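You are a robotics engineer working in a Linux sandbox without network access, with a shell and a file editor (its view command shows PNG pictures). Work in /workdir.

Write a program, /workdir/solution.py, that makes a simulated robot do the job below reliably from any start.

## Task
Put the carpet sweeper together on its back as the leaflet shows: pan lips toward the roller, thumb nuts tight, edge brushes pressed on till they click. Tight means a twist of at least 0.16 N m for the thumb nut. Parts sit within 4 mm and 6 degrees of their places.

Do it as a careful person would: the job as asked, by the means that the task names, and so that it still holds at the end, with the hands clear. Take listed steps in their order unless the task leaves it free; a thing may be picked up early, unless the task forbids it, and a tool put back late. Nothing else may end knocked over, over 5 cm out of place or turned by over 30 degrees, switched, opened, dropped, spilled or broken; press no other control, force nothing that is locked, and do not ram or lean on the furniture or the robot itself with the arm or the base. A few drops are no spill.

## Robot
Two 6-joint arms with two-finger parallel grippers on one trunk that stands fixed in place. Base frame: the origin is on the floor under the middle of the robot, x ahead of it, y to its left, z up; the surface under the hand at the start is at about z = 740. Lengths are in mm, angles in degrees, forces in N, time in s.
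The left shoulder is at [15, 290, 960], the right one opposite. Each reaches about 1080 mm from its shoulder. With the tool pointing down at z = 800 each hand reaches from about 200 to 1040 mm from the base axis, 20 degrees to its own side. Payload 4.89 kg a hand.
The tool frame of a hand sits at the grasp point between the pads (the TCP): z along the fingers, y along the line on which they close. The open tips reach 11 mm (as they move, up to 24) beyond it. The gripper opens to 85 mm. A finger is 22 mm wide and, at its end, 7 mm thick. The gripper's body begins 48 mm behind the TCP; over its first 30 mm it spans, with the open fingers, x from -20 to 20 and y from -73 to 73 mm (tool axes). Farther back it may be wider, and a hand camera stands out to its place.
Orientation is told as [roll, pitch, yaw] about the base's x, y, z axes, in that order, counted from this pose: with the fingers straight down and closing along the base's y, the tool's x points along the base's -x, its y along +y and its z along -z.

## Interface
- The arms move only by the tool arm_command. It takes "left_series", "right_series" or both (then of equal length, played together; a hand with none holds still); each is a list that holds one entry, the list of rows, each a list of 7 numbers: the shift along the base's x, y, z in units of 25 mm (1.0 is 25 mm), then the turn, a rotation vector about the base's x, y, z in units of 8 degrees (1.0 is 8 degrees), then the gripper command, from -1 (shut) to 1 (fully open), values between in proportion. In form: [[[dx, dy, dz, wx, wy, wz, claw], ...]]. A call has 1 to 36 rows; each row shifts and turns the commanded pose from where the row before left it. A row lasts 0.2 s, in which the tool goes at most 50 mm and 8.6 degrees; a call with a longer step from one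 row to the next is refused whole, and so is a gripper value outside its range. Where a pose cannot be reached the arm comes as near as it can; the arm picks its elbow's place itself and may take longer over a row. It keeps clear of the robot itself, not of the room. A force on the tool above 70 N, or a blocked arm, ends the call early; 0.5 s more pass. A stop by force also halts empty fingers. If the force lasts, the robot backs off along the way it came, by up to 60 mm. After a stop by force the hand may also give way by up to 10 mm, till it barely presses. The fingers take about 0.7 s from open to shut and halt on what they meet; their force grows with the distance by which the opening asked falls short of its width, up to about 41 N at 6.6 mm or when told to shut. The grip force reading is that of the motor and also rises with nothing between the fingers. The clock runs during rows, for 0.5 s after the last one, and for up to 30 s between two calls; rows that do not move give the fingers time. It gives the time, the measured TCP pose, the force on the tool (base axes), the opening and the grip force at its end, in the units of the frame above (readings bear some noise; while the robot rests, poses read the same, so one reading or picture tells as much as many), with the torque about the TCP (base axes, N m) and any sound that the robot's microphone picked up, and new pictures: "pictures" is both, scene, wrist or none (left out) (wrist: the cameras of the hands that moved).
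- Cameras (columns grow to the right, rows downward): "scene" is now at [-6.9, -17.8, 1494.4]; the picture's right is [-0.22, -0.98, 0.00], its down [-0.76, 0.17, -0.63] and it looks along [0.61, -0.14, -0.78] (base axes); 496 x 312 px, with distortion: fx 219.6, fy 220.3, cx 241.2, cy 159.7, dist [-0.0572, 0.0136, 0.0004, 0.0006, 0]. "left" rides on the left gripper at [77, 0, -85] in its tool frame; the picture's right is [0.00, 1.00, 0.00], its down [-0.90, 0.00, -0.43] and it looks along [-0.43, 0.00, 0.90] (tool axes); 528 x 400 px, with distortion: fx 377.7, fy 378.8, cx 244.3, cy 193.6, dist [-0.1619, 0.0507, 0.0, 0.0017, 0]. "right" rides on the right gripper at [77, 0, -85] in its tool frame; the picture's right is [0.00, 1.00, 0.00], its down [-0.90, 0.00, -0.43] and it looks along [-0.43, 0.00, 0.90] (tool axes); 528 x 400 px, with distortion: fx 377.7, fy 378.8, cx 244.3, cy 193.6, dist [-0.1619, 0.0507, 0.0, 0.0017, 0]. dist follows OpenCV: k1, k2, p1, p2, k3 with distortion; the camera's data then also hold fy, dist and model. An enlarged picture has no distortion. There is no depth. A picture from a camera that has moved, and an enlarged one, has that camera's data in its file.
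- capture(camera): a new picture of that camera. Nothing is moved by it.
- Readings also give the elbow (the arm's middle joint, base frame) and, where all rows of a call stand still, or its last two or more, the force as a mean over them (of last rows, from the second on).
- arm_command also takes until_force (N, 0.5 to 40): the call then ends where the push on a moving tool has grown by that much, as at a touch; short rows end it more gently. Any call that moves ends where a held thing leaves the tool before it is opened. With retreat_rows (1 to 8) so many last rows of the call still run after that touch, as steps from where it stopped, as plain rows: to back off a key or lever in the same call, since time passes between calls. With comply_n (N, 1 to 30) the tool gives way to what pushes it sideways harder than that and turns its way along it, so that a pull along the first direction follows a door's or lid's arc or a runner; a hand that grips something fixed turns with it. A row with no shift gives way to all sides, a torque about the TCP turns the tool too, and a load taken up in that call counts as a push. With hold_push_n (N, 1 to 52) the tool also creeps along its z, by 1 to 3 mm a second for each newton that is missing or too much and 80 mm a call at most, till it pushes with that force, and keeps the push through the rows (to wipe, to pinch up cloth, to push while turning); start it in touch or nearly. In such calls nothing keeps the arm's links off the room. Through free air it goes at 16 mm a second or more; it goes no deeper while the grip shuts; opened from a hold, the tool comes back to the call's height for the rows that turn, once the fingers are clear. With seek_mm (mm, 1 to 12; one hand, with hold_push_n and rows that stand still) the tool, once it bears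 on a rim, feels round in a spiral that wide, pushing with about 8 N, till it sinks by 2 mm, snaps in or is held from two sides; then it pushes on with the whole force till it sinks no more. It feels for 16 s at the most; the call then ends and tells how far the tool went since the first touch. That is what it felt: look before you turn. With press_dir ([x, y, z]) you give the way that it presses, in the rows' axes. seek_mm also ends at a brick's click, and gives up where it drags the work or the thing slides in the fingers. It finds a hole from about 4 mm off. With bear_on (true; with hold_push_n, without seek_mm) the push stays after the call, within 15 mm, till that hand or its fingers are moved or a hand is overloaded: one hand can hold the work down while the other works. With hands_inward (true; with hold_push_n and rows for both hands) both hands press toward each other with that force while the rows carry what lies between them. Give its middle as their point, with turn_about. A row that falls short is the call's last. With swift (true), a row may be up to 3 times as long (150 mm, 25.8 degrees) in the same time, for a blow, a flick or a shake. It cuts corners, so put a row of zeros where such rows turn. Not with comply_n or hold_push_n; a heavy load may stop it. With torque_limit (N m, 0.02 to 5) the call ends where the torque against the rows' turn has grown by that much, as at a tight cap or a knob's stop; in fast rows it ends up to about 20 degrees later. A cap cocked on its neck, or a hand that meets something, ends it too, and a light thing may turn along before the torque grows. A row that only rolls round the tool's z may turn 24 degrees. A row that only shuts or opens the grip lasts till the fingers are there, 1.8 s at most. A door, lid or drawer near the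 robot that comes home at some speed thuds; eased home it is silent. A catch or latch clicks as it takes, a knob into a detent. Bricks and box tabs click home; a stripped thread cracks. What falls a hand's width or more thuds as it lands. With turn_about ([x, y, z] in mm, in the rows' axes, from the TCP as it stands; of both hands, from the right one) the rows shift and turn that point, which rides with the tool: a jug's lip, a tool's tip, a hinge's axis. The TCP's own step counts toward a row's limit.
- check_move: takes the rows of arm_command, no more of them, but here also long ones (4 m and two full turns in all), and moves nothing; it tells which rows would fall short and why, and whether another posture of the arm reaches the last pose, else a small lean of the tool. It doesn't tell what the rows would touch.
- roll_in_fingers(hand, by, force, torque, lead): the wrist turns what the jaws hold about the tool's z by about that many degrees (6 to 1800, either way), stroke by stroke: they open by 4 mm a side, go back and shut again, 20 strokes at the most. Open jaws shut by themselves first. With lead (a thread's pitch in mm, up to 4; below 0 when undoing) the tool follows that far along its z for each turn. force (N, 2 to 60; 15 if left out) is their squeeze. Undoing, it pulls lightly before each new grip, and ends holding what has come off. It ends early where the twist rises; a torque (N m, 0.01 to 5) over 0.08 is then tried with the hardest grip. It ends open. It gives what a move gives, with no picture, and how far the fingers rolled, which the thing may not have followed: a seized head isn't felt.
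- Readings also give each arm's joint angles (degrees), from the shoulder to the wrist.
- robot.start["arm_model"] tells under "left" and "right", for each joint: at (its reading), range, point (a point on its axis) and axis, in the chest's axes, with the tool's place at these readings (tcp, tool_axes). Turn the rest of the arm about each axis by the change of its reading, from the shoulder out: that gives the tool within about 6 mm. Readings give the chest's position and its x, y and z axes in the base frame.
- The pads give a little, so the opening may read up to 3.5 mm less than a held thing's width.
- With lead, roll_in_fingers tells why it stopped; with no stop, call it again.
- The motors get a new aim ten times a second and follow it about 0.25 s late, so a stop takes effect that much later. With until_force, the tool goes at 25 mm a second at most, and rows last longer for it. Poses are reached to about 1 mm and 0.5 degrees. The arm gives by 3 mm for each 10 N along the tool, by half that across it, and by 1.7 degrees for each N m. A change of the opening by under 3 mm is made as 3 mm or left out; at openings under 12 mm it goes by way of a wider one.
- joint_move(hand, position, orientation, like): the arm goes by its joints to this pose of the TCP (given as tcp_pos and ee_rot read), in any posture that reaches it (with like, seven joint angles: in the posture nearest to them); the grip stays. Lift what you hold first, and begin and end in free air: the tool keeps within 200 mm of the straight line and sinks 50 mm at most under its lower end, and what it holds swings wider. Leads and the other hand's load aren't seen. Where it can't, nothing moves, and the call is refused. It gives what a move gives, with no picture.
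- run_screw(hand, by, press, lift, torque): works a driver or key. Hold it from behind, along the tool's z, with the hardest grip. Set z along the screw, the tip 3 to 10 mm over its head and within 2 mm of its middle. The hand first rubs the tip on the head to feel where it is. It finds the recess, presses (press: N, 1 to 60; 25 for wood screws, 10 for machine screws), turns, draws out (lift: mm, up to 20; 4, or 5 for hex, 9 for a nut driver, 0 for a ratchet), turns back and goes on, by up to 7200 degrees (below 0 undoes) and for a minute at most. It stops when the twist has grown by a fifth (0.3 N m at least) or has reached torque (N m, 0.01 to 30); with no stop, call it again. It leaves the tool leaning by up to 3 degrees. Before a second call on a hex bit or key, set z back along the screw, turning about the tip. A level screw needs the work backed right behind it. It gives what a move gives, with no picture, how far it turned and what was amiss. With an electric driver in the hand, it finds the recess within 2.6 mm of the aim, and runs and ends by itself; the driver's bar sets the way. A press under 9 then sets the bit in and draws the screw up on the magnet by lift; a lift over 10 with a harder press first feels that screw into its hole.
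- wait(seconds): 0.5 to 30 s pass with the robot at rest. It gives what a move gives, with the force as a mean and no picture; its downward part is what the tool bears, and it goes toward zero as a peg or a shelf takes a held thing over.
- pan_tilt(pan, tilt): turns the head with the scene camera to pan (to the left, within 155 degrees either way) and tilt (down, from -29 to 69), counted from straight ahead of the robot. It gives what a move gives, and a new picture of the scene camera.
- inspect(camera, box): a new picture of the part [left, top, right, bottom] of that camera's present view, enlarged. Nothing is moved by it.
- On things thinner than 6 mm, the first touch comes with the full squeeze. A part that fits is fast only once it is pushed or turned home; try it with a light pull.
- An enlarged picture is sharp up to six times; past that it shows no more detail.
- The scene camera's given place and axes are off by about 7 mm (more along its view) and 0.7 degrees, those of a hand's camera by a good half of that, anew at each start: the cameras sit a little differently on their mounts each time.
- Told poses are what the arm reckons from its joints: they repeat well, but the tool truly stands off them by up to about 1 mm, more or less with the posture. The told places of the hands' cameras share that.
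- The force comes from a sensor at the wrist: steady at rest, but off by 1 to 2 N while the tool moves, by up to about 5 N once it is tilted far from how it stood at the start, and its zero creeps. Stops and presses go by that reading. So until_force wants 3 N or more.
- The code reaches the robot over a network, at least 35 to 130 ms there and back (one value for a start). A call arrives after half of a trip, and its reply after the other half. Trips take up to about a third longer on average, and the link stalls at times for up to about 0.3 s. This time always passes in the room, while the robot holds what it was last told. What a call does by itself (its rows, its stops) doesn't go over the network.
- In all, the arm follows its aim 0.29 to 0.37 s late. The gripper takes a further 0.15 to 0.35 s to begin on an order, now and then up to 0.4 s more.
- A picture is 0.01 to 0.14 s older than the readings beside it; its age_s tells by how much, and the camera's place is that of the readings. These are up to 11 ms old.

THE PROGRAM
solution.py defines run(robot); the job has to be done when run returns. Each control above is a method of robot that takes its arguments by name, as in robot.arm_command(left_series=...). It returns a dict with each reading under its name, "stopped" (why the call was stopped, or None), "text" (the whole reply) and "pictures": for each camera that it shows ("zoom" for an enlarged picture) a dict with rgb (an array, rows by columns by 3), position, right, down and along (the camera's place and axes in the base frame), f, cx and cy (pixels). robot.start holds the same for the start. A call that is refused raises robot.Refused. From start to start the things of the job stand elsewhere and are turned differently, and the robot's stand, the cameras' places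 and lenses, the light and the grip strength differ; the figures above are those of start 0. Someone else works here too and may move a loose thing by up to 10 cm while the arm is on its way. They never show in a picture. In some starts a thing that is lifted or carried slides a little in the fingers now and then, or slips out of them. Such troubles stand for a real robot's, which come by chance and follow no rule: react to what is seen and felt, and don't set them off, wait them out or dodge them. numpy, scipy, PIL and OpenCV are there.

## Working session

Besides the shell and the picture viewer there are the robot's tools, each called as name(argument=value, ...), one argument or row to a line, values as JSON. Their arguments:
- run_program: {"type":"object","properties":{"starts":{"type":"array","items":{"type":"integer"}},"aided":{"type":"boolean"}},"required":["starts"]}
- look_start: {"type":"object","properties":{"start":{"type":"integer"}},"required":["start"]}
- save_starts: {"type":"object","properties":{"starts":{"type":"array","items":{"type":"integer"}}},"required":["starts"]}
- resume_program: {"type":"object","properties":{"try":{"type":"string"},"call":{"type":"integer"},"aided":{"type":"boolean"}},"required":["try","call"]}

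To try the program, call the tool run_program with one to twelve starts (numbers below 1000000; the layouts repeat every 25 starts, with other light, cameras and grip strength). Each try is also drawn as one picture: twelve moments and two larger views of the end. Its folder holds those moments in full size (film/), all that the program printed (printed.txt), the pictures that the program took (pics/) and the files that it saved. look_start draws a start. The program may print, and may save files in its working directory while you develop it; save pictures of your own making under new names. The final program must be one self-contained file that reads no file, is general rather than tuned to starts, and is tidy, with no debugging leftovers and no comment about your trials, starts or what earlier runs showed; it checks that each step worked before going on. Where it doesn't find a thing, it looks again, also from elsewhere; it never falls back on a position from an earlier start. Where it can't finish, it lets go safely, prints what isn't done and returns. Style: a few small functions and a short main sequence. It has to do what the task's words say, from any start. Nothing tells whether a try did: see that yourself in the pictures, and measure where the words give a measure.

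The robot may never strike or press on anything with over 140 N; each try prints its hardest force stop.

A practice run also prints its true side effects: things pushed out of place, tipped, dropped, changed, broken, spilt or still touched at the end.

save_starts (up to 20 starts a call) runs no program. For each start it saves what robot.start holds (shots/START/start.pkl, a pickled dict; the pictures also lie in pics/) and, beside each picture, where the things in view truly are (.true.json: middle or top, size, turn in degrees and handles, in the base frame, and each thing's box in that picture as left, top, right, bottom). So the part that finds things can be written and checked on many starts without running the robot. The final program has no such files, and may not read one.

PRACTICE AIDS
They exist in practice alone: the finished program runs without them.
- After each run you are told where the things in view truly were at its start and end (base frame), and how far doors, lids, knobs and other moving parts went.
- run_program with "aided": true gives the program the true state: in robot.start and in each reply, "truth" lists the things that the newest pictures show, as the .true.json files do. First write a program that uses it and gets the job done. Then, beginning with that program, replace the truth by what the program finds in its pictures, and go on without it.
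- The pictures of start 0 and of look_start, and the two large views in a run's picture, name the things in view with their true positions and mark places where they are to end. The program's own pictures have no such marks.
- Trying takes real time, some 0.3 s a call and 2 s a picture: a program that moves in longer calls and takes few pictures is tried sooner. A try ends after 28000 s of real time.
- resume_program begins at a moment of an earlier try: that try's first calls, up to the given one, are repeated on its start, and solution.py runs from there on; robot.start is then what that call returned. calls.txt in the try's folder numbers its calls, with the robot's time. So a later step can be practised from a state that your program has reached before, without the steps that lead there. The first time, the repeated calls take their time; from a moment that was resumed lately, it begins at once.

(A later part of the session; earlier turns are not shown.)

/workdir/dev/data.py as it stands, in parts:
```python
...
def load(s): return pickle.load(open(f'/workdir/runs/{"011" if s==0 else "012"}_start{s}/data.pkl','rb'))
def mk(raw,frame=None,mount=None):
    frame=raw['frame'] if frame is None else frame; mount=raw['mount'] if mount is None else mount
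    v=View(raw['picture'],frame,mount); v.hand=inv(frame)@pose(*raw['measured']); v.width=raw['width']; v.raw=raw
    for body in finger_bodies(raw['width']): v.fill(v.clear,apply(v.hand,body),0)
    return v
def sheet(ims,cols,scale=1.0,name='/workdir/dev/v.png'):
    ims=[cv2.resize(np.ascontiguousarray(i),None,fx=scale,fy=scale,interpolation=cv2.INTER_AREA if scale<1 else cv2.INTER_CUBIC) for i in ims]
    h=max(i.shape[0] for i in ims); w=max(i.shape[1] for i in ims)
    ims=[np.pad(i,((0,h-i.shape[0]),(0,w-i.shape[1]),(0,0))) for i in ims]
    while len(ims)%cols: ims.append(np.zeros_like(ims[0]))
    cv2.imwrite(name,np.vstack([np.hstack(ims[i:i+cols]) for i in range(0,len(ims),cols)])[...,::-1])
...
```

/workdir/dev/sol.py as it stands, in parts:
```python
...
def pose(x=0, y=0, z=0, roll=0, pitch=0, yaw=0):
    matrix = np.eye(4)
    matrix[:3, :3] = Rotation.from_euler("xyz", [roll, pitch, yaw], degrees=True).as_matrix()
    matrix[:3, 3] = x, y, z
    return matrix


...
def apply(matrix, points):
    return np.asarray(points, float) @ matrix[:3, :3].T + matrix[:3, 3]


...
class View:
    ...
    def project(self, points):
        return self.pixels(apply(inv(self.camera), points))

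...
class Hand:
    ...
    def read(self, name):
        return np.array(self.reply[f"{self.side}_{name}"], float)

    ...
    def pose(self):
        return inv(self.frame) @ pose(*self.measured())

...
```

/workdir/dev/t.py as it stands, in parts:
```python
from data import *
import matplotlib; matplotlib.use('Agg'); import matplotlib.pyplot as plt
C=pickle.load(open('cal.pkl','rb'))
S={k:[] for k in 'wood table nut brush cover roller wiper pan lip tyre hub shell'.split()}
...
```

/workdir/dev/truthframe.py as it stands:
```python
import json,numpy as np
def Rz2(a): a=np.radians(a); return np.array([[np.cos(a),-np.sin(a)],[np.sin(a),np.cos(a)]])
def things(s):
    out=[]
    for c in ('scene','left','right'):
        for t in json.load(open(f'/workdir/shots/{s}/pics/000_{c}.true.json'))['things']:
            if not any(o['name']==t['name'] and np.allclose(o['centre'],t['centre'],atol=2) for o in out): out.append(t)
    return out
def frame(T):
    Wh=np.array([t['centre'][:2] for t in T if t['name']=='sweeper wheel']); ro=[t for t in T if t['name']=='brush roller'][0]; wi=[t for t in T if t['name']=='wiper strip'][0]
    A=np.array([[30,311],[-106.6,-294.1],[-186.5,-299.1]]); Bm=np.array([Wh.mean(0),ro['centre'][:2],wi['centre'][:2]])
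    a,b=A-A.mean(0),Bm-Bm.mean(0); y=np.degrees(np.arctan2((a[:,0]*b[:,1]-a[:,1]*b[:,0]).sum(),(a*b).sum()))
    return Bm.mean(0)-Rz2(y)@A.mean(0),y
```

View /workdir/dev/v.png

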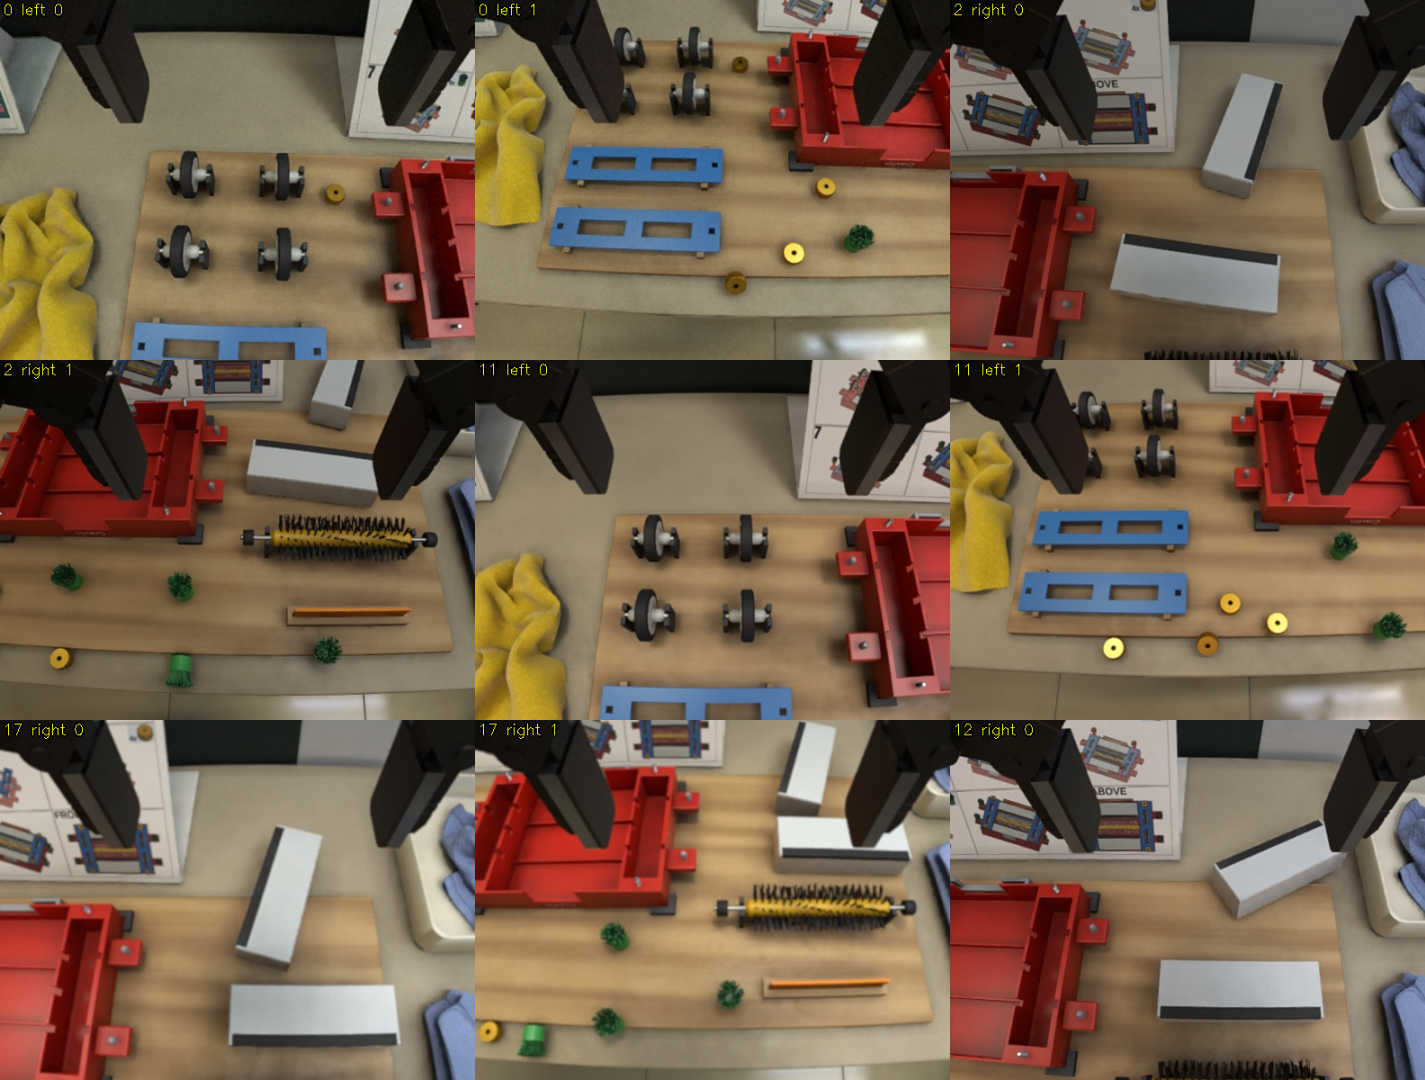

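```bash
cd /workdir/dev; python3 - <<'E'
s=open('t.py').read()
s=s.replace("import matplotlib; matplotlib.use('Agg'); import matplotlib.pyplot as plt\n","")
s=s[:s.index('fig,ax')]+'''
cols=dict(wood=(210,180,140),table=(128,128,0),nut=(218,165,32),brush=(0,160,0),cover=(0,0,255),roller=(255,255,0),wiper=(255,110,0),pan=(0,255,255),lip=(255,0,255),tyre=(255,255,255),hub=(150,150,150),shell=(255,0,0))
im=np.zeros((800,800,3),np.uint8); f=lambda u,v:(int(330+u*200),int(280-v*200))
for g in np.arange(-2.5,2.6,.5): cv2.line(im,f(g,-3),f(g,3),(50,50,50)); cv2.line(im,f(-3,g),f(3,g),(50,50,50)); cv2.putText(im,str(g),f(g,-2.5),0,.4,(255,255,255)); cv2.putText(im,str(g),f(-1.6,g),0,.4,(255,255,255))
for i,(k,a) in enumerate(S.items()):
    a=np.log(np.vstack(a)); cv2.putText(im,k,(700,20+16*i),0,.5,cols[k])
    for p in a[::2]: cv2.circle(im,f(p[0]-p[1],p[2]-p[1]),0,cols[k],-1)
    print(k,'u',np.percentile(a[:,0]-a[:,1],[5,50,95]),'v',np.percentile(a[:,2]-a[:,1],[5,50,95]),'L',np.percentile(a.mean(1),[5,50,95]))
sheet([im],1)
'''
open('t.py','w').write(s)
E
python3 t.py
```

```text
0 left [146.33 125.13  96.31] [ 0.16  0.   -0.26]
0 right [154.95 125.78  85.7 ] [ 0.21  0.   -0.38]
2 left [120.57  99.43  74.83] [ 0.19  0.   -0.28]
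2 right [122.84  97.66  66.89] [ 0.23  0.   -0.38]
3 left [140.91 115.4   90.65] [ 0.2   0.   -0.24]
3 right [135.86 107.65  74.11] [ 0.23  0.   -0.37]
8 left [163.21 132.    96.26] [ 0.21  0.   -0.32]
8 right [156.37 118.04  78.79] [ 0.28  0.   -0.4 ]
11 left [150.11 123.38  93.79] [ 0.2   0.   -0.27]
11 right [163.22 139.94 104.89] [ 0.15  0.   -0.29]
12 left [132.28 111.15  88.2 ] [ 0.17  0.   -0.23]
12 right [144.82 114.8   80.94] [ 0.23  0.   -0.35]
15 left [142.69 115.49  92.55] [ 0.21  0.   -0.22]
15 right [157.93 134.04  95.19] [ 0.16  0.   -0.34]
17 left [147.01 127.36  96.52] [ 0.14  0.   -0.28]
17 right [173.82 140.87  99.54] [ 0.21  0.   -0.35]
wood u [-0.55 -0.    0.05] v [-0.15 -0.02  0.54] L [-0.88 -0.    0.19]
table u [-0.16 -0.11 -0.09] v [0.02 0.11 0.22] L [-0.17  0.1   0.31]
nut u [-0.01  0.12  0.33] v [-1.29 -0.92 -0.58] L [-1.83 -0.19  0.32]
brush u [-1.49 -1.09 -0.69] v [-0.7  -0.39 -0.1 ] L [-2.23 -1.34 -0.4 ]
cover u [-0.8  -0.53 -0.4 ] v [0.5  0.57 0.66] L [-0.35 -0.    0.14]
roller u [-0.01  0.04  0.12] v [-1.4  -0.87 -0.34] L [-1.55 -0.41  0.03]
wiper u [0.26 0.3  0.33] v [-0.69 -0.55 -0.46] L [-0.4  -0.14  0.03]
pan u [-0.28 -0.24 -0.21] v [0.32 0.37 0.41] L [0.06 0.39 0.57]
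lip u [-0.27 -0.23 -0.19] v [0.32 0.37 0.41] L [-1.26 -0.29  0.53]
tyre u [-0.24 -0.19 -0.15] v [0.22 0.28 0.35] L [-2.01 -1.42 -1.16]
hub u [-0.22 -0.21 -0.18] v [0.21 0.23 0.27] L [-0.03  0.19  0.37]
shell u [0.95 1.26 2.19] v [-0.21  0.07  0.17] L [-2.19 -1.01 -0.44]
```

View /workdir/dev/v.png

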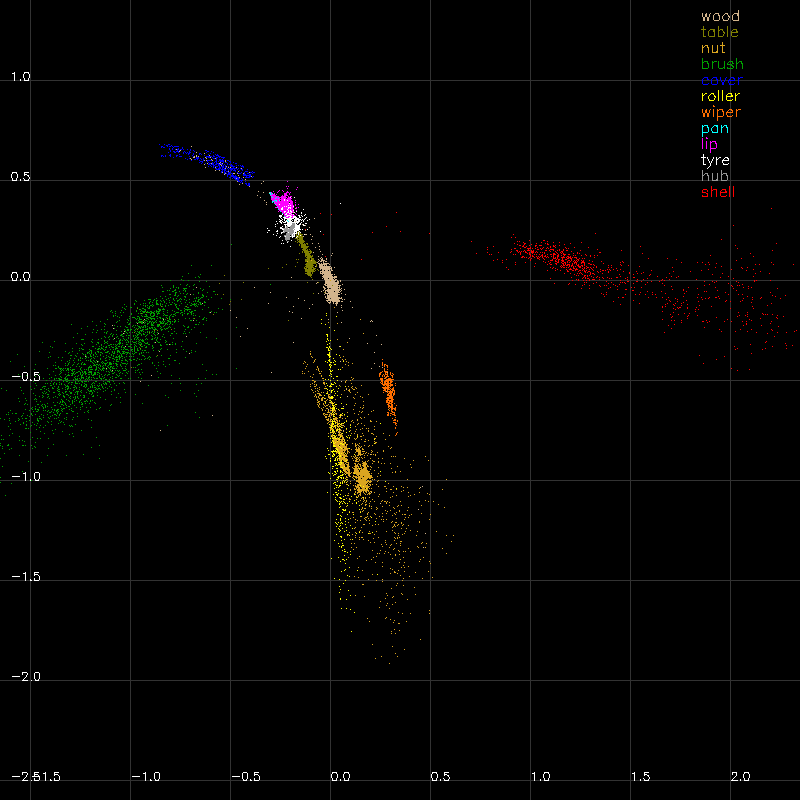

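```bash
cd /workdir/dev; cat >> data.py <<'E'
def ortho(v,G,xr,yr,z,res=5):
    """picture of the plane z of frame G; x to the right, y up; ticks every 5/10 mm"""
    X,Y=np.meshgrid(np.arange(*xr,1/res),np.arange(yr[1],yr[0],-1/res)); px=v.project(apply(G,np.dstack([X,Y,np.full(X.shape,z)]))).astype(np.float32)
    im=cv2.remap((255*(v.rgb/255.)**.6).astype(np.uint8),px[...,0],px[...,1],cv2.INTER_CUBIC)
    for x in range(-200,201,10):
        if xr[0]<x<xr[1]: c=int((x-xr[0])*res); cv2.line(im,(c,0),(c,10),(0,255,0)); cv2.putText(im,str(x),(c-12,22),0,.4,(0,255,0))
    for y in range(-200,201,10):
        if yr[0]<y<yr[1]: c=int((yr[1]-y)*res); cv2.line(im,(0,c),(10,c),(0,255,0)); cv2.putText(im,str(y),(12,c+4),0,.4,(0,255,0))
    return im
E
cat > t.py <<'E'
from data import *
C=pickle.load(open('cal.pkl','rb')); ims=[]
def get(s,k,i=0):
    D=load(s); r=D[k]['views'][i]; t=D[k]['truth']; v=mk(r,*C[s,r['side']]); F=C[s,r['side']][0].copy(); F[2,3]=792.2
    return v,inv(F)@pose(*t['centre'],yaw=t['yaw'])
v,G=get(11,'dust pan_1'); ims.append(ortho(v,G,(-125,125),(-35,35),20))
v,G=get(11,'brush roller_2'); ims.append(ortho(v,G,(-125,125),(-30,30),0))
v,G=get(0,'wiper strip_9'); ims.append(ortho(v,G,(-125,125),(-15,15),16))
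v,G=get(15,'edge brush_14',0); G=pose(*G[:3,3]); a=ortho(v,G,(-22,22),(-20,20),0,7)
v,G=get(15,'edge brush_14',1); G=pose(*G[:3,3]); b=ortho(v,G,(-22,22),(-20,20),0,7)
v,G=get(11,'sweeper wheel_3'); c=ortho(v,G,(-35,35),(-20,20),0,7)
ims.append(np.hstack([a,b,c]))
w=max(i.shape[1] for i in ims)
sheet([np.vstack([np.pad(i,((0,0),(0,w-i.shape[1]),(0,0))) for i in ims])],1)
E
python3 t.py
```

```text
(no output)
```

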